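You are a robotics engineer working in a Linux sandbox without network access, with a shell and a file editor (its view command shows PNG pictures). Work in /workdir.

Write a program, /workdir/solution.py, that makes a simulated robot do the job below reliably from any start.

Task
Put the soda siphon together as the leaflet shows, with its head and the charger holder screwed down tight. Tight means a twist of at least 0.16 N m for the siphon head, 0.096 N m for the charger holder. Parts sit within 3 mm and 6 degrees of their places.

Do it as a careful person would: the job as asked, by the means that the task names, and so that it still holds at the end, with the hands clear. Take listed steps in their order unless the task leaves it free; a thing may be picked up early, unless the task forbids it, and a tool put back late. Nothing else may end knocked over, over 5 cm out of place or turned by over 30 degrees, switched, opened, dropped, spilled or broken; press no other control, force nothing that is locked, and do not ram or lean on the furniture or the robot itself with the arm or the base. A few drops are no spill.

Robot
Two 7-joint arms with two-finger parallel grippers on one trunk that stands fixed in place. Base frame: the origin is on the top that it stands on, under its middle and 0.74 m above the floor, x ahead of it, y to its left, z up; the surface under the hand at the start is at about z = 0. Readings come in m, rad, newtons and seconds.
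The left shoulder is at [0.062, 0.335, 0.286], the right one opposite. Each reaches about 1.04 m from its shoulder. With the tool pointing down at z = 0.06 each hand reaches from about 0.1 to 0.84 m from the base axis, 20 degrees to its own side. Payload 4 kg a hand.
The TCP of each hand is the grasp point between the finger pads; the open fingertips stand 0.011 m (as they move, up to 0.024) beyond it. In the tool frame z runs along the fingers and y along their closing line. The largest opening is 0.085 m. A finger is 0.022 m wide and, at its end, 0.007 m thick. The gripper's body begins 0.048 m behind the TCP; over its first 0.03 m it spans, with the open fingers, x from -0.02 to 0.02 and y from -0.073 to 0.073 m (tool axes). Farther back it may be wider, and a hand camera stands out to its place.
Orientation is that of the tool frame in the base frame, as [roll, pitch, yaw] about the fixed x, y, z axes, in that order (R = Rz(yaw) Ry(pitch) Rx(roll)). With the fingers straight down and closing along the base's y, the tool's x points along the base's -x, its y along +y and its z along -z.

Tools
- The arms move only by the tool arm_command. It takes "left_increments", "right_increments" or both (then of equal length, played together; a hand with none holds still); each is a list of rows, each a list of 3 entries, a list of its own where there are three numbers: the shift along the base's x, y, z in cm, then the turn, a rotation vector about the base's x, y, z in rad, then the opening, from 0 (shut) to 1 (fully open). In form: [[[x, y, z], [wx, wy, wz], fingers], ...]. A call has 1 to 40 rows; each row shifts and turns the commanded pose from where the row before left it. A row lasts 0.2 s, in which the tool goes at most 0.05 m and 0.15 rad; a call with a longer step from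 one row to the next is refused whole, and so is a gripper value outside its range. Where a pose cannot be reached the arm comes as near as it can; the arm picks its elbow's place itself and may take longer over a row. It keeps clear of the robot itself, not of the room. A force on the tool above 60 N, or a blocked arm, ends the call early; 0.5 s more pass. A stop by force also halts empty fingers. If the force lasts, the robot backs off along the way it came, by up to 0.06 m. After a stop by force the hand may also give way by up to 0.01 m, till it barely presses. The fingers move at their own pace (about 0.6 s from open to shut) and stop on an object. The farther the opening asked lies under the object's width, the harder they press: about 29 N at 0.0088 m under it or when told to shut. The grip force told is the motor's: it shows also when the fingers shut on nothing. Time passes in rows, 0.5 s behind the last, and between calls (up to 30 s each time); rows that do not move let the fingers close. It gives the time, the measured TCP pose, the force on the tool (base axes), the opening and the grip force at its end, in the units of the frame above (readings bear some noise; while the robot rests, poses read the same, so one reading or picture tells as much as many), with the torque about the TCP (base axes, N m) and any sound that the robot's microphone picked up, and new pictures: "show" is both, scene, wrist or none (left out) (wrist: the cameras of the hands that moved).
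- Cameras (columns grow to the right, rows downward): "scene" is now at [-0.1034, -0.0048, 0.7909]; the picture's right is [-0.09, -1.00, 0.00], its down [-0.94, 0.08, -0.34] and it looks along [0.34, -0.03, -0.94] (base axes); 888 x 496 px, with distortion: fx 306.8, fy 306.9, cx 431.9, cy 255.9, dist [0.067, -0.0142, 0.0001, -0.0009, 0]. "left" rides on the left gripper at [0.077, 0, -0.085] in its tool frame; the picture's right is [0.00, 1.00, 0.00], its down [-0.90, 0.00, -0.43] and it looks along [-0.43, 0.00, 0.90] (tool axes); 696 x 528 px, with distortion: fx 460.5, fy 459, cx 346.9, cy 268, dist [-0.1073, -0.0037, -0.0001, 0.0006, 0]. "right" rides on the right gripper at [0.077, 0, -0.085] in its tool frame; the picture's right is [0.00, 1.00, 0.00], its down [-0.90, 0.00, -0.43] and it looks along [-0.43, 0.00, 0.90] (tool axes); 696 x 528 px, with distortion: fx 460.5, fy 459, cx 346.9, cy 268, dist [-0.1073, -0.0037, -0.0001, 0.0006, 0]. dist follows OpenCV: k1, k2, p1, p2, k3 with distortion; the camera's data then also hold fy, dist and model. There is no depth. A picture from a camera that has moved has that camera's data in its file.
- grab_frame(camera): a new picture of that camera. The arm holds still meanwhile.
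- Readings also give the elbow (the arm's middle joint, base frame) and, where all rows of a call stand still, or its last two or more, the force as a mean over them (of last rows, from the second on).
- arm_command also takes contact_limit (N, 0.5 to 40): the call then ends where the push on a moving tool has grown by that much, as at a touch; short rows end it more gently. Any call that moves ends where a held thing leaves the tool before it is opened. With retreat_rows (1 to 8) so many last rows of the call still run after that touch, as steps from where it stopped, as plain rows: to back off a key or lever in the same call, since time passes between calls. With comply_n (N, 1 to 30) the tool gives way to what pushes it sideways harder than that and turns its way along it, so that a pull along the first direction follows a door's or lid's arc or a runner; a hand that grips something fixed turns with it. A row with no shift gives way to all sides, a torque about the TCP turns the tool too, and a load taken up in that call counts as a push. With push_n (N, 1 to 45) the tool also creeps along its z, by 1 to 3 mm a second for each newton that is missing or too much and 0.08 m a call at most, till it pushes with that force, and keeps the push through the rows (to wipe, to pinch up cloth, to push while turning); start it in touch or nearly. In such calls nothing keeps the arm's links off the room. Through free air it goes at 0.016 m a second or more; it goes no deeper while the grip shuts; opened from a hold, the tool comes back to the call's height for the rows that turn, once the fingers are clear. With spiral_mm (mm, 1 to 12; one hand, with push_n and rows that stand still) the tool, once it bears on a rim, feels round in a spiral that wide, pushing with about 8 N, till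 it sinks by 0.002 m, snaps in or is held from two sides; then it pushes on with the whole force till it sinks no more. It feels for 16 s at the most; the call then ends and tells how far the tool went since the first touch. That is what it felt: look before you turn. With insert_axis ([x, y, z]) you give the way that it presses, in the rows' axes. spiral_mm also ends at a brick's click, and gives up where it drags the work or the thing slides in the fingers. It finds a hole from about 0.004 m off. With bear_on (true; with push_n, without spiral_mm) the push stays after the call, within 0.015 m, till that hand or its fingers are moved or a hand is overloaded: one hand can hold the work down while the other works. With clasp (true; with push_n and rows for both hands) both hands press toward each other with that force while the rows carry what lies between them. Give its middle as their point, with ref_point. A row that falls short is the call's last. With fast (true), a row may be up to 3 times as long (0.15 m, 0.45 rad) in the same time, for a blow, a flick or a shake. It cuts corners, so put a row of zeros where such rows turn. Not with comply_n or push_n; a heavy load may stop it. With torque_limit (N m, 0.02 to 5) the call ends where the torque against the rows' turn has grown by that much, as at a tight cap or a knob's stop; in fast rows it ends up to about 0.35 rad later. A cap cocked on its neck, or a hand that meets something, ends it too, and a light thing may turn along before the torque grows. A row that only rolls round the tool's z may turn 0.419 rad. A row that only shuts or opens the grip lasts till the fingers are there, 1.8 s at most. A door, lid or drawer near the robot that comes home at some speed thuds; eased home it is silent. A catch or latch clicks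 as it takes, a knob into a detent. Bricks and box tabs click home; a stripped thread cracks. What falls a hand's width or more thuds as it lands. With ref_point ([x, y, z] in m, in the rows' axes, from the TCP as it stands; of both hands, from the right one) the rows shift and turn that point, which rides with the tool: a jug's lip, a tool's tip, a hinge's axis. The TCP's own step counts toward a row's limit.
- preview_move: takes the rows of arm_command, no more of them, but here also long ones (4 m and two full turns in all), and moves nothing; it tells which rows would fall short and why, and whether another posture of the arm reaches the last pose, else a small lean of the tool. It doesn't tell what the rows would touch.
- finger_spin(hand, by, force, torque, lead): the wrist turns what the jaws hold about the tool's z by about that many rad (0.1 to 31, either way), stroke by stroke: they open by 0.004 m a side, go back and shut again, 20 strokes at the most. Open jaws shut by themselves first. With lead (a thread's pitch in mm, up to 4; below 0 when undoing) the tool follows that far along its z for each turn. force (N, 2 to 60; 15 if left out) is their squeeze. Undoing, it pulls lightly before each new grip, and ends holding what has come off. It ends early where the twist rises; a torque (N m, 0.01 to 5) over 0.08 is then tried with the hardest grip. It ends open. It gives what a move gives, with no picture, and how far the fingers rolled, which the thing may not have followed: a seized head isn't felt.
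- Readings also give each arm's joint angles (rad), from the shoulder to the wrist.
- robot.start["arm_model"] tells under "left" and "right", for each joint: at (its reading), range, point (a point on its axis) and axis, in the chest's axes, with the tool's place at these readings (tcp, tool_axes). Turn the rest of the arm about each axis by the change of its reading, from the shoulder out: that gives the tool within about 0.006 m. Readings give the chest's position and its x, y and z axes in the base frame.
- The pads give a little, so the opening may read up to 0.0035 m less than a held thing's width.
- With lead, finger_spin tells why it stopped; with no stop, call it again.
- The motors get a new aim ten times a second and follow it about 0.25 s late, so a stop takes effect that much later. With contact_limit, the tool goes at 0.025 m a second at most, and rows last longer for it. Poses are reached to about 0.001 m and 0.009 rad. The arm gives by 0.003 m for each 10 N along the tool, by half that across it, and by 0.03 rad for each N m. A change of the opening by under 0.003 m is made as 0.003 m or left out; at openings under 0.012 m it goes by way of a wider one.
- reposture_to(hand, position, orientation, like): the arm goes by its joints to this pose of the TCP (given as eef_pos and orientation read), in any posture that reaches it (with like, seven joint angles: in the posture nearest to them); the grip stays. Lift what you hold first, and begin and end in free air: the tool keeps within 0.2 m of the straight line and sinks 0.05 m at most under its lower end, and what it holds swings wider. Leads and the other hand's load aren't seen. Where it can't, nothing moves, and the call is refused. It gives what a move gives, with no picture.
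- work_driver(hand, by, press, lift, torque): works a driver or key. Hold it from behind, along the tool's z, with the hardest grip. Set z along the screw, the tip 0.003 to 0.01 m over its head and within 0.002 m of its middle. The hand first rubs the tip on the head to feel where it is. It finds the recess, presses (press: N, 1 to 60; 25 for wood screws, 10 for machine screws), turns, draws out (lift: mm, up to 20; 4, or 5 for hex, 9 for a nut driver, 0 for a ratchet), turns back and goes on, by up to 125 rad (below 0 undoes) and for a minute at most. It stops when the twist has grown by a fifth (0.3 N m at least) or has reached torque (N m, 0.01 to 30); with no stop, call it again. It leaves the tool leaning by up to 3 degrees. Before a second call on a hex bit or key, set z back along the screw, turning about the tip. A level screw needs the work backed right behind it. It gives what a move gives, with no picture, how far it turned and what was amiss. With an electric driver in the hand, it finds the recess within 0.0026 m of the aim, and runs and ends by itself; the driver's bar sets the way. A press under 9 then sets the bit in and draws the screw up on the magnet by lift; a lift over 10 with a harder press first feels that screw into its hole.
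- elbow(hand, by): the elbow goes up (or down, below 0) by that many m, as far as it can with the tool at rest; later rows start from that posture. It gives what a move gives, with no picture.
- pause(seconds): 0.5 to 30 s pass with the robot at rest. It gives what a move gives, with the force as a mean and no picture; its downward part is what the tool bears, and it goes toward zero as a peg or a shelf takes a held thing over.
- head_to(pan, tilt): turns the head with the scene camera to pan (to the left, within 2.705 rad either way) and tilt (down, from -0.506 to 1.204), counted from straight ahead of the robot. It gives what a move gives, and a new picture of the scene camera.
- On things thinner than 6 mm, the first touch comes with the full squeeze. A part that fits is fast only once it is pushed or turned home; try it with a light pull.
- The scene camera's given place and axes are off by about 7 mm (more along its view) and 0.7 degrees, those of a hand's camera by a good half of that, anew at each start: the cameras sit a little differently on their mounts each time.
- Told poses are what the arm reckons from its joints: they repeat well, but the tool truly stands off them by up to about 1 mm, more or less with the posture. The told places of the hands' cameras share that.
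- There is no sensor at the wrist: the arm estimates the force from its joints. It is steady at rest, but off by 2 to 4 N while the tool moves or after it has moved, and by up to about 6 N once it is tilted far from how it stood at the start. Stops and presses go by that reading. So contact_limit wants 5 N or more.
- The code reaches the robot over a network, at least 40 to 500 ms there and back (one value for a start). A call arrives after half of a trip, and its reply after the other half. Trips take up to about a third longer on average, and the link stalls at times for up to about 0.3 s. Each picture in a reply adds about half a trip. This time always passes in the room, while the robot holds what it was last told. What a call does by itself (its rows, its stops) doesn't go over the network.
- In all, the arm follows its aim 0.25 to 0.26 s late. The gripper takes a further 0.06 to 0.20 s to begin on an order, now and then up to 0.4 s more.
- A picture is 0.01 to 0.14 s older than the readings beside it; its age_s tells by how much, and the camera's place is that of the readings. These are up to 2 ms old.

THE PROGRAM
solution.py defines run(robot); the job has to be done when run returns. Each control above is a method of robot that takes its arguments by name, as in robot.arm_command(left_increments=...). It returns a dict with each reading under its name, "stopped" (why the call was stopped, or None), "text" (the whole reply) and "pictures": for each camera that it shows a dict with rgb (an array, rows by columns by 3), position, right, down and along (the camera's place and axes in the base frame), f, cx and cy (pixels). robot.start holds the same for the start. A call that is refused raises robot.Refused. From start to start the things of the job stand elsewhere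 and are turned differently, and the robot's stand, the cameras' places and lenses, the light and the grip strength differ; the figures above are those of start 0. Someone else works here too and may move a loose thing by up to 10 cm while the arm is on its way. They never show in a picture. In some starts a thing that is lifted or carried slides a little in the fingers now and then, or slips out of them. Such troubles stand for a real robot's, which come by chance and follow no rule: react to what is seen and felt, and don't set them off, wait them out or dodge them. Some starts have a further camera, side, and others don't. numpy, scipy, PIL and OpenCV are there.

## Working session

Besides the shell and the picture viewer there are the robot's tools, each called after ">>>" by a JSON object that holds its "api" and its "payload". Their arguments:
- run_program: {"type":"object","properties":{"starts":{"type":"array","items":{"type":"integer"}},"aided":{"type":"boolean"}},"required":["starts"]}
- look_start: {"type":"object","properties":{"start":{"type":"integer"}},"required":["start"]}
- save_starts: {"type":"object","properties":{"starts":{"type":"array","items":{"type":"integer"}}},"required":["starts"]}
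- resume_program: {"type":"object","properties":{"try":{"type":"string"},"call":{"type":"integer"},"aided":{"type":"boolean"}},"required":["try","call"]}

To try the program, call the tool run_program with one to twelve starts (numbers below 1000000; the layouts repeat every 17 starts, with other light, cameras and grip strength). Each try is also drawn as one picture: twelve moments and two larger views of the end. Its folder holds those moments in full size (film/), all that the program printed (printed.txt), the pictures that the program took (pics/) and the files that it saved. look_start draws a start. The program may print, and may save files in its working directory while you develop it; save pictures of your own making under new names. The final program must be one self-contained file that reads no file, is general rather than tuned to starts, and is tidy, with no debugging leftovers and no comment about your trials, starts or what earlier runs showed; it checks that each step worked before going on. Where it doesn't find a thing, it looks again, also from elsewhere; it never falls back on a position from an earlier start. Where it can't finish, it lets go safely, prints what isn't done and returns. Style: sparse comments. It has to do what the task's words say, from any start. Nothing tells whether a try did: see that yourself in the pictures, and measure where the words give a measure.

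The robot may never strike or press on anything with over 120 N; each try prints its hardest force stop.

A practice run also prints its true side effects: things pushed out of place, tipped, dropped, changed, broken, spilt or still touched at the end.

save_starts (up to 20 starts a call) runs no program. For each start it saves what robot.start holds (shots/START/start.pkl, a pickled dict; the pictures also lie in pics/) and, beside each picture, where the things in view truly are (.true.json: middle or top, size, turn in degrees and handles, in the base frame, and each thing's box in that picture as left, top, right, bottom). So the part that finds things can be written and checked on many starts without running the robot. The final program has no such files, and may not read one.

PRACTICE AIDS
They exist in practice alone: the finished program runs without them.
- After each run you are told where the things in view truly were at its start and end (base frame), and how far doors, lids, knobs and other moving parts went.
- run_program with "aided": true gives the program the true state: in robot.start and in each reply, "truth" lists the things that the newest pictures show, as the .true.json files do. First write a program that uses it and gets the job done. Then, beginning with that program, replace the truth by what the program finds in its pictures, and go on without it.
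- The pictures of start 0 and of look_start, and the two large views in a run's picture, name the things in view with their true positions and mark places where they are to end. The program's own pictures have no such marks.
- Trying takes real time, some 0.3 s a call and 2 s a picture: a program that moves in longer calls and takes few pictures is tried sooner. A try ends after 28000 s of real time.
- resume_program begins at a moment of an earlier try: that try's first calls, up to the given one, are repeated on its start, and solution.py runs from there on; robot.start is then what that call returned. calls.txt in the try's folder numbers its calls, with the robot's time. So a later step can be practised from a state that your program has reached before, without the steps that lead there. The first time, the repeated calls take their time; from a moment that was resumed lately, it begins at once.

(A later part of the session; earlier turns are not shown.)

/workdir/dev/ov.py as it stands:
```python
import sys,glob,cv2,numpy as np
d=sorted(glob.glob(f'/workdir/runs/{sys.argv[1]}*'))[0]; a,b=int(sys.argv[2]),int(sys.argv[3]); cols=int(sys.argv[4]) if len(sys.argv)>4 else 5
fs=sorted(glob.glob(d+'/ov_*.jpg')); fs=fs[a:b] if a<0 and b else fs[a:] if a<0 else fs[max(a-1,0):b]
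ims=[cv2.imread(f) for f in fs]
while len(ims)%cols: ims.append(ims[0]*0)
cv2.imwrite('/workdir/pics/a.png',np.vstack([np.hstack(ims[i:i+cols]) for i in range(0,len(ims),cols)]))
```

>>> {"api": "run_program", "payload": {"starts": [10,4,7], "aided": true}}

```text
start 10: the program ran to its end; ended at 1144 s after 879 calls; force stops 0; side effects: none; picture: runs/018_start10/film.png
truly, at the start (base frame, m): siphon bottle middle [0.305, 0.067, 0.09], turned 149.0 degrees; neck collar middle [0.223, 0.251, 0.015], turned -27.0 degrees; level sleeve middle [0.302, 0.343, 0.034], turned 28.0 degrees; riser tube middle [0.337, 0.232, 0.091], turned -90.0 degrees; rubber seal middle [0.168, 0.076, 0.005], turned -65.0 degrees; soda charger middle [0.321, -0.364, 0.042], turned 127.0 degrees; siphon head middle [0.164, -0.165, 0.025], turned -155.0 degrees; charger holder middle [0.161, -0.077, 0.018], turned -14.0 degrees; green work board middle [0.357, -0.028, 0.035], turned -90.0 degrees
truly, at the end (base frame, m): siphon bottle middle [0.282, 0.036, 0.09], turned 150.0 degrees; neck collar middle [0.282, 0.035, 0.145], turned -41.0 degrees; siphon head middle [0.279, 0.036, 0.194], turned 164.0 degrees; charger holder middle [0.282, 0.036, 0.254], turned 173.0 degrees
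s holder n2 off 0.21 0.14 z 268.1 tilt 0.35 sup 0.63 0.46 F [ 0.8 -0.7  0.8] t 1047.9
    meas holder n2 off 0.16 -0.77 z 233.7 tilt 0.50 sup 0.60 0.44 F [ 2.  -0.1  2.3] t 1050.7
    meas holder n2 off 0.19 -0.40 z 230.6 tilt 0.48 sup 0.60 0.44 F [2.3 0.1 2.3] t 1052.8
    meas holder n2 off 0.17 -0.50 z 217.8 tilt 0.56 sup 0.59 0.44 F [3.3 1.  0.5] t 1057.0
    meas holder n2 off 0.33 -0.57 z 216.4 tilt 0.66 sup 0.60 0.43 F [2.8 0.5 1.2] t 1059.9
    inspect holder [ -1.1  -0.9 216.5] tilt 1.0 spin 68 sup 0.62
  reach bottle left lean 80.0 beyond 0.008 spare 0.025 cost 7.7 t 1063.9
  reach holder right lean 0.0 beyond 0 spare 0.02 cost 0.2 t 1079.3
    inspect holder [ -0.6  -2.  212.6] tilt 0.4 spin 69 sup 0.67
   spin None 6.283 3 height 212.6 tcp [0.282 0.036 0.282]
   twist [0.03 0.11 0.06] [ 0.05  0.01  0.06  0.07 -0.04 -0.03 -0.09]
    inspect holder [ -0.8  -2.1 212.4] tilt 0.4 spin 70 sup 0.66
   twist -0.07338112660171006 0.2123990064022967
DUMP holder 1133.9 calls 875
done

start 4: the program ran to its end; ended at 995 s after 585 calls; force stops 0; side effects: none; picture: runs/018_start4/film.png
truly, at the start (base frame, m): siphon bottle middle [0.3, 0.028, 0.09], turned -146.0 degrees; neck collar middle [0.286, 0.155, 0.015], turned -88.0 degrees; level sleeve middle [0.073, 0.168, 0.025], turned 102.0 degrees; riser tube middle [0.337, 0.232, 0.091], turned -90.0 degrees; rubber seal middle [0.155, 0.095, 0.005], turned -130.0 degrees; soda charger middle [0.324, -0.148, 0.042], turned -65.0 degrees; siphon head middle [0.153, -0.083, 0.025], turned -108.0 degrees; charger holder middle [0.277, -0.289, 0.027], turned 113.0 degrees; green work board middle [0.357, -0.028, 0.035], turned -90.0 degrees
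truly, at the end (base frame, m): siphon bottle middle [0.301, 0.029, 0.09], turned -151.0 degrees; neck collar middle [0.301, 0.028, 0.145], turned -127.0 degrees; soda charger middle [0.302, 0.029, 0.238], turned -22.0 degrees; siphon head middle [0.305, 0.028, 0.194], turned -20.0 degrees; charger holder middle [0.276, -0.287, 0.027], turned 118.0 degrees; siphon leaflet middle [0.627, -0.418, 0.133], turned -90.0 degrees; green work board middle [0.357, -0.028, 0.035], turned -90.0 degrees
sup 0.73 0.60 F [-0.6 -0.4  2.5] t 329.1
    inspect head [  0.4  -0.4 154.3] tilt 0.3 spin -121 sup 0.63
  reach bottle left lean 80.0 beyond 0.008 spare 0.025 cost 7.6 t 332.0
  reach head right lean 0.0 beyond 0 spare 0.02 cost 0.6 t 345.7
    inspect head [  0.9  -0.8 152.1] tilt 0.1 spin -121 sup 0.72
   spin None 6.283 3 height 152.1 tcp [0.299 0.027 0.239]
    inspect head [  0.6  -1.2 149.2] tilt 0.1 spin -121 sup 0.72
   spin None 6.283 3 height 149.2 tcp [0.3   0.027 0.235]
    inspect head [  1.   -1.3 146.3] tilt 0.1 spin 62 sup 0.66
   spin None 6.283 3 height 146.3 tcp [0.3   0.027 0.232]
    inspect head [  1.   -1.8 146.2] tilt 0.4 spin 48 sup 0.58
   spin the twist at the wrist rose to the torque asked for 0.279 2 height 146.2 tcp [0.299 0.028 0.232]
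   twist [ 0.05 -0.01 -0.1 ] [-0.13  0.02  0.24  0.1   0.   -0.05 -0.07]
    inspect head [  0.9  -1.7 146.4] tilt 0.5 spin -131 sup 0.56
   twist 0.06390829515404853 0.14641106819262137
DUMP head 488.0 calls 324
  reach charger right lean 0.0 beyond 0.0 spare 0.02 cost 0.8 t 488.0
    meas charger n1 off -0.44 2.36 z 259.3 tilt 0.50 sup 0.60 0.59 F [ 0.7 -1.1 -0.2] t 511.3
   watch left slant 69.0 across 81.0 t 517.0
    meas charger n2 off -1.02 0.02 z 244.2 tilt 0.31 sup 0.65 0.80 F [ 1.1 -0.8 -0.1] t 517.0
    meas charger n2 off -0.27 -0.53 z 233.7 tilt 0.23 sup 0.66 0.76 F [ 0.2 -0.9  1.3] t 518.5
    meas charger n2 off 0.27 0.84 z 229.9 tilt 0.55 sup 0.65 0.75 F [-0.2  0.2  0.3] t 520.0
    meas charger n2 off 0.34 -0.81 z 227.9 tilt 0.12 sup 0.64 0.75 F [ 1.3 -0.1  0.4] t 521.3
    meas charger n2 off -0.51 0.49 z 227.3 tilt 0.17 sup 0.65 0.76 F [1.6 0.2 1.9] t 522.6
    meas charger n2 off 0.26 -0.05 z 218.1 tilt 0.24 sup 0.64 0.70 F [ 1.2  0.6 -0.4] t 525.9
    meas charger n2 off -0.30 -0.83 z 197.4 tilt 1.48 sup 0.64 0.72 F [ 0.2 -1.1  2.9] t 529.2
    inspect charger [  0.8  -2.9 197.5] tilt 0.9 spin -72 sup 0.77
SETBACK the charger is not in its place 532.0
  reach charger right lean 0.0 beyond 0.0 spare 0.02 cost 0.2 t 532.0
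SETBACK the charger is not where it was 540.1
SETBACK the charger is not to be found 783.5
  reach charger left lean 110.0 beyond 0.0103 spare 0.02 cost 6.4 t 936.1
SETBACK the charger is not where it was 943.2
  reach charger right lean -12.0 beyond 0.0 spare 0.02 cost 1.0 t 970.4
SETBACK the fingers missed the charger 983.3
  reach charger right lean 12.0 beyond 0.0 spare 0.02 cost 1.0 t 983.3
SETBACK the charger is not where it was 995.0
GAVE UP charger

start 7: the program ran to its end; ended at 1126 s after 625 calls; force stops 0; side effects: none; picture: runs/018_start7/film.png
truly, at the start (base frame, m): siphon bottle middle [0.174, 0.041, 0.087], turned -140.0 degrees; neck collar middle [0.261, 0.375, 0.015], turned -35.0 degrees; level sleeve middle [0.305, 0.211, 0.034], turned -8.0 degrees; riser tube middle [0.337, 0.282, 0.091], turned -90.0 degrees; rubber seal middle [0.218, 0.298, 0.014], turned -73.0 degrees; soda charger middle [0.398, -0.308, 0.042], turned -32.0 degrees; siphon head middle [0.224, -0.102, 0.034], turned 36.0 degrees; charger holder middle [0.223, -0.356, 0.027], turned -136.0 degrees; green work board middle [0.357, 0.022, 0.035], turned -90.0 degrees; siphon leaflet middle [0.634, -0.255, 0.133], turned -91.0 degrees
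truly, at the end (base frame, m): siphon bottle middle [0.293, 0.067, 0.09], turned -143.0 degrees; neck collar middle [0.293, 0.068, 0.145], turned 8.0 degrees; level sleeve middle [0.295, 0.067, 0.154], turned -22.0 degrees; riser tube middle [0.295, 0.066, 0.107], turned -122.0 degrees; rubber seal middle [0.218, 0.298, 0.014], turned -73.0 degrees; soda charger middle [0.398, -0.308, 0.042], turned -32.0 degrees; siphon head middle [0.224, -0.102, 0.034], turned 36.0 degrees; charger holder middle [0.223, -0.356, 0.027], turned -136.0 degrees; siphon leaflet middle [0.634, -0.255, 0.133], turned -91.0 degrees
lt 0.37 sup 0.68 0.71 F [ 1.7  0.9 -0.8] t 131.5
    meas collar n2 off 0.09 -0.61 z 168.2 tilt 0.28 sup 0.69 0.70 F [ 2.5  2.6 -0.5] t 132.7
    meas collar n2 off -0.13 0.49 z 165.6 tilt 0.23 sup 0.70 0.70 F [ 1.7  2.8 -0.5] t 133.8
    meas collar n2 off 0.09 -0.60 z 165.6 tilt 0.29 sup 0.70 0.71 F [ 3.   3.8 -1.4] t 135.0
    meas collar n2 off 0.52 -0.09 z 155.8 tilt 0.21 sup 0.68 0.75 F [ 0.6  1.6 -1.1] t 137.9
    meas collar n2 off 0.80 0.43 z 130.8 tilt 0.88 sup 0.68 0.65 F [0.4 2.2 4. ] t 141.7
    inspect collar [  1.1   0.7 131. ] tilt 0.0 spin 45 sup 0.68
DUMP collar 144.6 calls 100
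  reach sleeve left lean 0.0 beyond 0.0 spare 0.02 cost 1.1 t 144.6
    meas sleeve n1 off 0.15 -0.40 z 196.4 tilt 0.26 sup 0.74 0.74 F [ 2.7  3.8 -1.1] t 165.2
   watch right slant 69.0 across 78.0 t 170.1
    meas sleeve n2 off 0.75 -0.09 z 183.0 tilt 0.21 sup 0.67 0.54 F [ 0.   3.3 -0.5] t 170.1
    meas sleeve n2 off -0.23 0.52 z 171.3 tilt 0.30 sup 0.68 0.56 F [ 1.6  2.6 -1.3] t 171.7
    meas sleeve n2 off -0.44 0.13 z 167.4 tilt 0.47 sup 0.68 0.47 F [ 1.3  2.6 -1.4] t 173.1
    meas sleeve n2 off 0.12 0.02 z 156.1 tilt 0.35 sup 0.68 0.46 F [ 2.1  2.5 -0.8] t 176.5
    meas sleeve n2 off -0.77 1.54 z 120.4 tilt 3.19 sup 0.70 0.55 F [-0.9  3.1  0. ] t 181.1
    inspect sleeve [  0.   -0.3 120.3] tilt 0.3 spin -83 sup 0.61
DUMP sleeve 184.3 calls 138
  reach tube left lean 0.0 beyond 0.0 spare 0.02 cost 0.4 t 184.3
    meas tube n1 off -1.09 0.80 z 205.7 tilt 0.57 sup 0.73 0.76 F [ 1.   4.2 -1.9] t 203.8
   watch right slant 69.0 across 88.0 t 208.3
    meas tube n2 off 0.59 -0.22 z 189.8 tilt 0.18 sup 0.68 0.82 F [1.6 3.4 0.6] t 208.3
    meas tube n2 off 0.60 -0.26 z 180.4 tilt 0.20 sup 0.68 0.83 F [1.2 1.5 0.5] t 209.6
    meas tube n2 off 0.50 -0.39 z 175.8 tilt 0.16 sup 0.67 0.83 F [ 1.   2.4 -0.6] t 210.8
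    meas tube n2 off -0.13 0.28 z 174.8 tilt 0.39 sup 0.67 0.84 F [ 0.9  3.1 -1.1] t 212.0
    meas tube n2 off 0.19 -0.46 z 163.7 tilt 0.20 sup 0.68 0.84 F [0.2 2.9 0.7] t 215.1
    meas tube n2 off -2.89 2.03 z 15.4 tilt 0.94 sup 0.67 0.77 F [1.8 1.2 0.7] t 224.8
    inspect tube [-3.2  1.4 15.8] tilt 1.2 spin -106 sup 0.72
SETBACK the tube is not in its place 227.6
  reach tube left lean 0.0 beyond 0.0 spare 0.02 cost 0.8 t 227.6
SETBACK the tube is not where it was 234.6
SETBACK the tube is not to be found 464.2
SETBACK the tube is not to be found 691.4
SETBACK the tube is not to be found 908.2
SETBACK the tube is not to be found 1125.8
GAVE UP tube
```

```bash
cd /workdir && cut -c1-150 runs/018_start10/printed.txt | grep -v "^    meas" 
```

```text
missing []
  reach collar right lean -25.0 beyond 0.0046 spare 0.02 cost 2.3 t 52.0
   watch left slant 57.0 across 72.0 t 115.5
    inspect collar [  0.2   0.9 130.8] tilt 0.6 spin 45 sup 0.64
DUMP collar 133.1 calls 77
  reach sleeve left lean 12.0 beyond 0.0023 spare 0.02 cost 1.8 t 133.1
   watch right slant 69.0 across 110.0 t 173.4
    inspect sleeve [ -1.6  -0.1 119.7] tilt 1.6 spin 65 sup 0.53
DUMP sleeve 191.9 calls 114
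  reach tube left lean 0.0 beyond 0.0 spare 0.02 cost 0.2 t 191.9
   watch right slant 69.0 across 85.0 t 218.6
    inspect tube [-2.7  0.5 16. ] tilt 0.6 spin -64 sup 0.74
DUMP tube 245.2 calls 156
  reach seal right lean 0.0 beyond 0.0 spare 0.02 cost 1.1 t 245.2
   watch left slant 69.0 across 76.0 t 277.2
    inspect seal [ -1.5   1.1 170.1] tilt 0.1 spin -14 sup 0.72
DUMP seal 370.3 calls 291
  reach head right lean 60.0 beyond 0.0043 spare 0.009 cost 3.5 t 370.3
   watch left slant 57.0 across 99.0 t 405.8
    inspect head [ -0.    0.3 155. ] tilt 0.1 spin 103 sup 0.68
  reach bottle right lean 80.0 beyond 0.008 spare 0.025 cost 7.7 t 424.4
  reach head left lean 0.0 beyond 0 spare 0.02 cost 0.4 t 440.3
    inspect head [ -1.   -0.4 152.1] tilt 0.6 spin 105 sup 0.69
   spin None 6.283 3 height 152.1 tcp [0.305 0.067 0.239]
    inspect head [ -1.4  -0.5 149.3] tilt 0.7 spin 105 sup 0.70
   spin None 6.283 3 height 149.3 tcp [0.305 0.066 0.235]
    inspect head [ -1.5  -0.8 146. ] tilt 0.6 spin 119 sup 0.71
   spin None 6.283 3 height 146.0 tcp [0.305 0.067 0.232]
    inspect head [ -1.9  -0.6 146. ] tilt 0.6 spin 106 sup 0.71
   spin the twist at the wrist rose to the torque asked for 0.035 2 height 146.0 tcp [0.305 0.066 0.232]
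   twist [-0.35 -0.25 -0.17] [-0.1   0.04  0.1   0.06  0.02  0.04  0.  ]
    inspect head [ -1.9  -0.8 146. ] tilt 0.6 spin 104 sup 0.70
   twist 0.3002372144096203 0.14603160970345794
DUMP head 574.3 calls 371
  reach charger right lean 12.0 beyond 0.0 spare 0.02 cost 1.0 t 574.3
   watch left slant 57.0 across 134.0 t 621.5
    inspect charger [ -1.8  -0.3 197.5] tilt 0.2 spin -134 sup 0.80
DUMP charger 638.4 calls 411
  reach holder right lean 45.0 beyond 0.0035 spare 0.02 cost 2.7 t 638.4
   watch left slant 57.0 across 111.0 t 671.5
SETBACK the holder does not go in 766.2
   watch left slant 69.0 across 96.0 t 776.6
SETBACK the holder does not go in 869.9
   watch left slant 69.0 across 100.0 t 890.4
    inspect holder [ -1.7   0.2 216.6] tilt 0.4 spin 23 sup 0.68
SETBACK the holder is not in its place 908.7
  reach holder right lean 0.0 beyond 0.0 spare 0.02 cost 0.6 t 908.7
   watch left slant 69.0 across 52.0 t 936.4
SETBACK the holder does not go in 1034.6
   watch left slant 69.0 across 92.0 t 1045.6
    inspect holder [ -1.1  -0.9 216.5] tilt 1.0 spin 68 sup 0.62
  reach bottle left lean 80.0 beyond 0.008 spare 0.025 cost 7.7 t 1063.9
  reach holder right lean 0.0 beyond 0 spare 0.02 cost 0.2 t 1079.3
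    inspect holder [ -0.6  -2.  212.6] tilt 0.4 spin 69 sup 0.67
   spin None 6.283 3 height 212.6 tcp [0.282 0.036 0.282]
   twist [0.03 0.11 0.06] [ 0.05  0.01  0.06  0.07 -0.04 -0.03 -0.09]
    inspect holder [ -0.8  -2.1 212.4] tilt 0.4 spin 70 sup 0.66
   twist -0.07338112660171006 0.2123990064022967
DUMP holder 1133.9 calls 875
done                                                                                                                                                  
```

View /workdir/runs/018_start10/film.png

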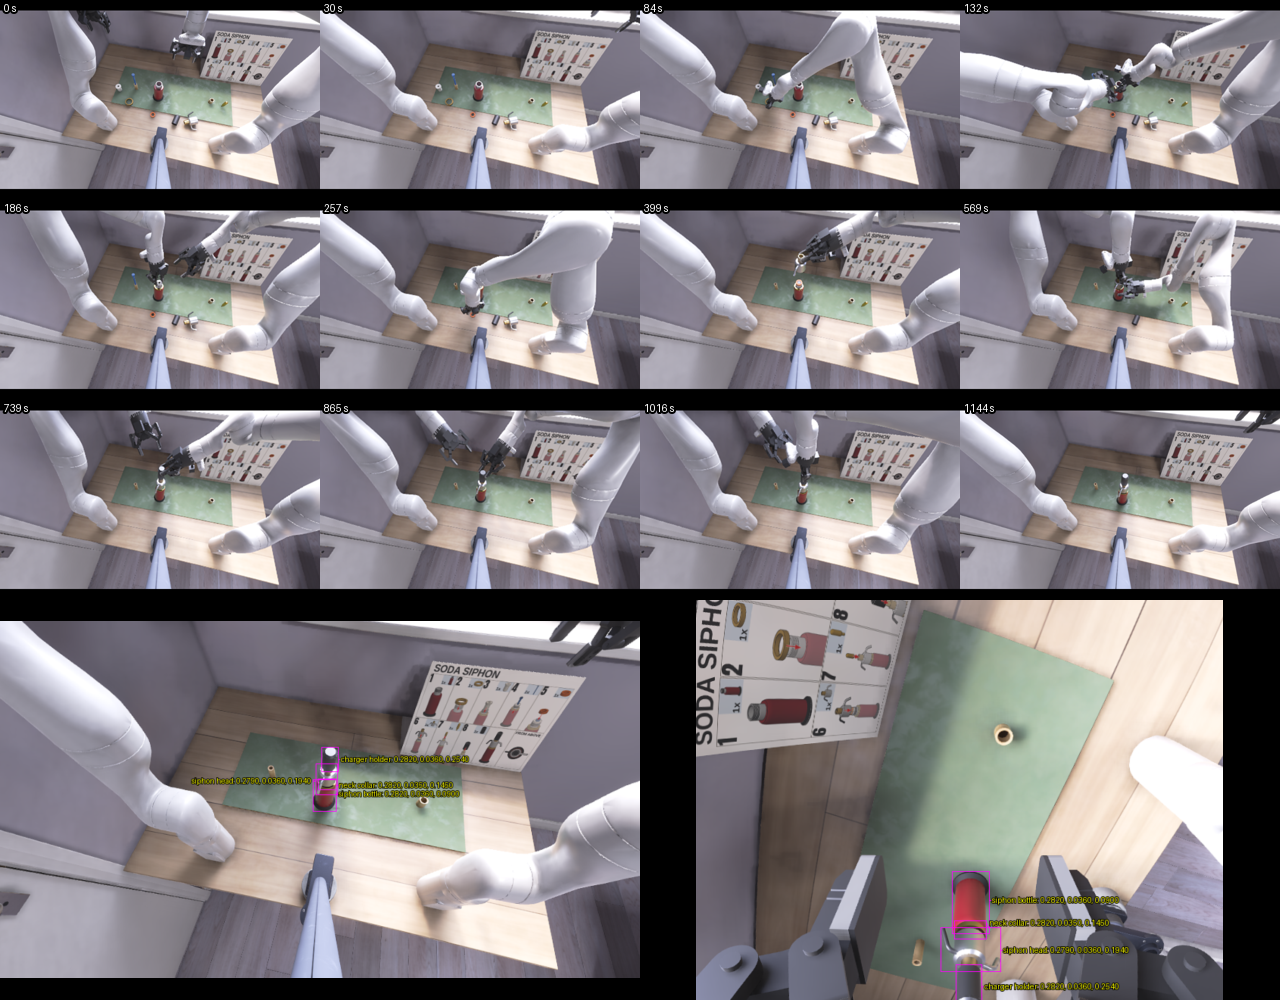

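```bash
cd /workdir && grep -E "meas seal" runs/018_start10/printed.txt | cut -c10-120; grep -E "meas holder|SETBACK" runs/018_start10/printed.txt | cut -c10-120 | head -44
```

```text
seal n1 off 1.48 -0.60 z 213.4 tilt 0.58 sup 0.63 0.62 F [ 0.3 -0.1 -0.7] t 269.7
seal n2 off 0.12 0.86 z 202.0 tilt 3.81 sup 0.63 0.39 F [ 0.2 -0.8  1.3] t 277.2
seal n2 off -0.38 0.20 z 189.0 tilt 2.54 sup 0.62 0.39 F [ 0.2 -0.1  2.7] t 279.6
seal n2 off -0.01 -0.23 z 186.8 tilt 1.62 sup 0.63 0.39 F [-0.8  0.3  1.5] t 281.9
seal n2 off -0.16 -0.41 z 174.5 tilt 2.13 sup 0.63 0.38 F [-1.1  1.   5.4] t 286.3
seal n2 off 2.34 -0.45 z 175.2 tilt 16.11 sup 0.66 0.69 F [0.3 0.3 7.7] t 289.2
seal n2 off -0.07 -0.38 z 189.6 tilt 16.85 sup 0.63 0.72 F [0.4 1.2 1.4] t 291.6
seal n2 off 0.62 -0.01 z 190.0 tilt 0.91 sup 0.61 0.70 F [1.4 0.7 0.4] t 294.1
seal n2 off 4.17 -1.20 z 186.0 tilt 0.48 sup 0.65 0.69 F [ 0.4 -0.4 -0.3] t 296.1
seal n2 off -3.63 1.11 z 184.2 tilt 2.02 sup 0.64 0.67 F [ 0.4 -0.1 -0.2] t 298.1
seal n2 off 2.48 0.17 z 183.0 tilt 0.26 sup 0.64 0.65 F [-1.1  0.5 -1.3] t 300.1
seal n2 off 1.36 0.84 z 179.6 tilt 0.56 sup 0.65 0.66 F [ 0.   0.6 -0.6] t 304.1
seal n2 off -2.62 1.10 z 192.7 tilt 0.47 sup 0.63 0.67 F [ 1.2  1.6 -0.8] t 306.4
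seal n2 off -0.65 0.42 z 190.1 tilt 2.27 sup 0.63 0.70 F [ 0.9  2.9 -0.9] t 308.4
seal n2 off 1.09 -1.87 z 185.7 tilt 2.51 sup 0.64 0.66 F [ 2.3  1.7 -0.4] t 310.4
seal n2 off -1.06 0.40 z 183.7 tilt 0.49 sup 0.64 0.67 F [2.9 0.6 0.1] t 312.4
seal n2 off 1.14 1.44 z 179.6 tilt 1.56 sup 0.66 0.65 F [2.9 0.9 1.1] t 316.5
seal n2 off -2.60 1.26 z 192.2 tilt 3.33 sup 0.63 0.70 F [ 1.1  2.1 -1.2] t 318.8
seal n2 off 4.27 -1.32 z 190.0 tilt 0.43 sup 0.64 0.70 F [ 1.5  2.4 -0.2] t 320.8
seal n2 off -4.41 0.68 z 186.2 tilt 2.53 sup 0.64 0.66 F [ 2.2  2.6 -0.1] t 322.9
seal n2 off 3.23 -2.13 z 184.8 tilt 0.37 sup 0.68 0.66 F [1.4 1.8 1.1] t 324.9
seal n2 off -1.83 -1.05 z 182.4 tilt 0.21 sup 0.65 0.67 F [1.7 1.7 0.4] t 327.0
seal n2 off 1.64 -0.12 z 174.3 tilt 1.17 sup 0.68 0.63 F [0.7 1.3 0.7] t 331.0
seal n2 off 1.19 0.07 z 171.0 tilt 4.94 sup 0.69 0.67 F [ 0.2 -1.   4.2] t 333.7
seal n2 off 0.22 -0.89 z 191.4 tilt 5.36 sup 0.64 0.68 F [-0.4  0.3 -1.5] t 336.1
seal n2 off -0.69 0.96 z 188.9 tilt 2.95 sup 0.66 0.71 F [-1.   0.5 -0.6] t 338.1
seal n2 off 2.84 -0.64 z 187.0 tilt 2.56 sup 0.68 0.68 F [1.  0.6 0.8] t 340.1
seal n2 off 1.31 0.19 z 183.3 tilt 0.49 sup 0.64 0.69 F [1.1 1.3 0.7] t 342.2
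seal n2 off -1.79 0.59 z 183.0 tilt 0.70 sup 0.64 0.67 F [0.9 1.3 0.7] t 344.2
seal n2 off 1.91 -0.33 z 174.5 tilt 3.47 sup 0.73 0.72 F [0.6 0.7 2. ] t 348.2
seal n2 off 1.45 -0.36 z 173.1 tilt 4.26 sup 0.72 0.68 F [1.8 1.  0.2] t 351.0
seal n2 off 3.30 -0.76 z 193.7 tilt 4.64 sup 0.66 0.68 F [ 0.6  1.5 -1.3] t 353.4
seal n2 off -0.87 2.45 z 189.8 tilt 4.24 sup 0.64 0.63 F [-0.2  0.2 -1.6] t 355.6
seal n2 off 0.51 0.46 z 186.3 tilt 1.37 sup 0.67 0.67 F [ 0.8 -0.1 -0.5] t 357.6
seal n2 off -0.45 0.99 z 183.8 tilt 2.06 sup 0.63 0.67 F [ 1.8  1.2 -0.9] t 359.6
seal n2 off 0.78 -0.62 z 174.0 tilt 1.96 sup 0.70 0.71 F [ 0.6  0.9 -0.1] t 363.7
seal n2 off 1.00 -0.19 z 172.5 tilt 2.90 sup 0.69 0.69 F [-0.5  0.5  0.4] t 366.6
holder n1 off 2.62 0.98 z 297.6 tilt 0.98 sup 0.67 0.61 F [-1.1  0.8  0.3] t 666.9
holder n2 off -0.94 -1.21 z 283.7 tilt 0.75 sup 0.58 0.49 F [-1.3 -0.4 -0.3] t 671.5
holder n2 off 1.41 0.95 z 267.2 tilt 1.19 sup 0.58 0.46 F [-1.1  1.   2.4] t 673.7
holder n2 off -0.05 0.04 z 234.6 tilt 0.37 sup 0.56 0.44 F [-0.5  1.9  0.2] t 676.6
holder n2 off -1.31 -0.53 z 229.9 tilt 0.86 sup 0.57 0.41 F [-0.7  0.3  0.4] t 678.7
holder n2 off 0.66 0.07 z 228.5 tilt 0.23 sup 0.58 0.43 F [-0.4  0.8  0.6] t 680.8
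holder n2 off 0.82 0.15 z 226.3 tilt 0.44 sup 0.57 0.43 F [-0.3  1.1  0.1] t 682.8
holder n2 off -0.90 -0.18 z 217.6 tilt 0.69 sup 0.57 0.40 F [-0.7  1.7  0.5] t 686.9
holder n2 off -0.58 -0.41 z 217.4 tilt 0.48 sup 0.58 0.41 F [-0.5  0.7  1.2] t 689.8
holder n2 off -0.38 1.82 z 237.4 tilt 0.51 sup 0.56 0.42 F [-0.8  0.5 -0.2] t 692.3
holder n2 off -0.03 -0.07 z 233.9 tilt 0.63 sup 0.56 0.44 F [-0.8  0.1  0.9] t 694.4
holder n2 off -0.44 0.53 z 230.0 tilt 0.22 sup 0.56 0.44 F [-1.   0.3  2.3] t 696.5
holder n2 off 0.44 -0.53 z 227.9 tilt 0.41 sup 0.57 0.45 F [0.1 0.2 1.7] t 698.7
holder n2 off -0.46 0.52 z 226.8 tilt 0.28 sup 0.57 0.43 F [-0.4  0.8  2.8] t 700.8
holder n2 off -0.75 -0.38 z 217.5 tilt 0.54 sup 0.57 0.40 F [-1.  -0.3  0.6] t 704.8
holder n2 off -0.66 -0.40 z 217.5 tilt 0.46 sup 0.57 0.40 F [-1.1 -0.3  1.6] t 707.7
holder n2 off 3.38 -2.11 z 236.8 tilt 0.60 sup 0.56 0.43 F [-1.4  1.2  1.1] t 710.2
holder n2 off -0.49 0.80 z 234.5 tilt 0.51 sup 0.56 0.45 F [-1.   1.4  2. ] t 712.3
holder n2 off -0.63 1.19 z 230.0 tilt 0.38 sup 0.57 0.45 F [-1.9  1.1  1.8] t 714.4
holder n2 off -0.17 0.60 z 227.9 tilt 0.44 sup 0.57 0.45 F [-0.9  0.9  2.1] t 716.5
holder n2 off -0.65 -0.34 z 217.4 tilt 0.46 sup 0.57 0.42 F [-0.1  0.4  1.2] t 720.7
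holder n2 off -0.64 -0.37 z 217.5 tilt 0.52 sup 0.57 0.42 F [-0.3  0.2  2.2] t 723.4
holder n2 off 2.04 0.65 z 237.4 tilt 0.95 sup 0.56 0.41 F [-0.6  1.   3.4] t 725.9
holder n2 off -0.03 -0.55 z 234.0 tilt 0.72 sup 0.55 0.46 F [-0.7 -0.1  1.9] t 727.9
holder n2 off -0.48 -0.09 z 230.4 tilt 0.57 sup 0.56 0.46 F [-0.9  0.3  1.8] t 730.0
holder n2 off -0.87 -0.42 z 217.4 tilt 0.45 sup 0.58 0.45 F [-1.5  2.6  1.7] t 734.2
holder n2 off -0.73 -0.44 z 217.4 tilt 0.49 sup 0.57 0.44 F [-1.9  2.8  2.8] t 736.9
holder n2 off 0.25 -1.24 z 237.6 tilt 0.36 sup 0.56 0.42 F [-0.5  2.2  1.5] t 739.4
holder n2 off 0.13 -1.08 z 233.2 tilt 0.61 sup 0.56 0.44 F [0.5 3.  1.9] t 741.5
holder n2 off 0.32 -0.45 z 230.3 tilt 0.34 sup 0.57 0.46 F [-0.3  1.8  0.5] t 743.8
holder n2 off -0.92 -0.41 z 217.3 tilt 0.62 sup 0.56 0.45 F [-0.2  0.2  0.7] t 748.1
holder n2 off -0.81 -0.37 z 217.4 tilt 0.51 sup 0.57 0.45 F [-0.4  0.3  2.5] t 750.8
holder n2 off 2.11 -0.58 z 236.9 tilt 0.32 sup 0.56 0.44 F [-0.2  2.3  1.4] t 753.3
holder n2 off -0.23 0.38 z 234.4 tilt 0.77 sup 0.56 0.44 F [0.2 2.7 2.1] t 755.4
holder n2 off 0.64 0.30 z 229.8 tilt 0.31 sup 0.56 0.42 F [-0.7  1.7  2.4] t 757.5
holder n2 off 0.75 0.03 z 224.8 tilt 0.38 sup 0.58 0.45 F [-0.8  0.2  1.2] t 761.5
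he holder does not go in 766.2
holder n1 off 2.19 0.65 z 297.8 tilt 0.69 sup 0.76 0.74 F [-0.9  0.8  0.9] t 771.7
holder n2 off 0.11 -0.81 z 283.7 tilt 0.51 sup 0.65 0.66 F [0.3 1.4 1. ] t 776.6
holder n2 off 0.40 0.20 z 267.7 tilt 0.40 sup 0.63 0.59 F [-0.8  1.6  3.4] t 778.8
holder n2 off 0.47 0.06 z 233.3 tilt 0.43 sup 0.60 0.57 F [-0.7  0.1  3.4] t 781.6
holder n2 off 0.07 -0.17 z 230.9 tilt 0.41 sup 0.59 0.58 F [-0.7  1.1  3.6] t 783.7
holder n2 off 0.11 -0.89 z 217.1 tilt 0.64 sup 0.59 0.57 F [0.3 0.1 1.4] t 787.9
holder n2 off 0.13 -0.26 z 217.2 tilt 0.65 sup 0.60 0.57 F [-0.2  0.6  2.7] t 790.6
```

```bash
cd /workdir && grep -A14 "SETBACK the holder is not in" runs/018_start10/printed.txt | cut -c1-130; python3 - <<'EOF'
import glob,cv2,numpy as np
n=0
for l in open('/workdir/runs/018_start10/printed.txt'):
    pass
print(len(glob.glob('/workdir/runs/018_start10/ov_*.jpg')))
EOF
python3 dev/ov.py 018_start10 76 95
```

```text
SETBACK the holder is not in its place 908.7
  reach holder right lean 0.0 beyond 0.0 spare 0.02 cost 0.6 t 908.7
    meas holder n1 off 0.03 0.27 z 298.3 tilt 0.74 sup 0.64 0.64 F [ 1.1  0.  -0.8] t 931.6
   watch left slant 69.0 across 52.0 t 936.4
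    meas holder n2 off -0.08 -0.92 z 281.4 tilt 0.63 sup 0.63 0.47 F [0.  0.1 1.2] t 936.4
    meas holder n2 off -0.02 -0.36 z 268.4 tilt 0.24 sup 0.63 0.47 F [0.  0.  0.9] t 938.6
    meas holder n2 off 0.07 0.56 z 234.6 tilt 0.31 sup 0.63 0.46 F [1.4 0.2 1.1] t 941.6
    meas holder n2 off -0.00 -0.31 z 230.5 tilt 0.16 sup 0.61 0.43 F [0.8 0.2 2. ] t 943.7
    meas holder n2 off 0.47 -0.27 z 218.4 tilt 0.27 sup 0.62 0.43 F [0.7 0.9 0.3] t 947.9
    meas holder n2 off 0.22 0.05 z 217.1 tilt 0.69 sup 0.62 0.44 F [0.5 0.5 0.9] t 950.7
    meas holder n2 off 5.05 -0.92 z 237.5 tilt 0.89 sup 0.63 0.45 F [ 0.3  0.1 -0.7] t 953.2
    meas holder n2 off -0.11 0.32 z 234.1 tilt 0.25 sup 0.63 0.43 F [ 0.   0.9 -0.2] t 955.3
    meas holder n2 off -0.51 -0.62 z 229.7 tilt 0.26 sup 0.62 0.45 F [-0.6  0.3  0.4] t 957.4
    meas holder n2 off 0.65 -0.18 z 228.8 tilt 0.61 sup 0.63 0.44 F [-0.5  0.1  0.9] t 959.5
    meas holder n2 off -0.03 0.03 z 227.5 tilt 0.49 sup 0.63 0.45 F [-0.3 -0.2  1.2] t 961.6
420
```

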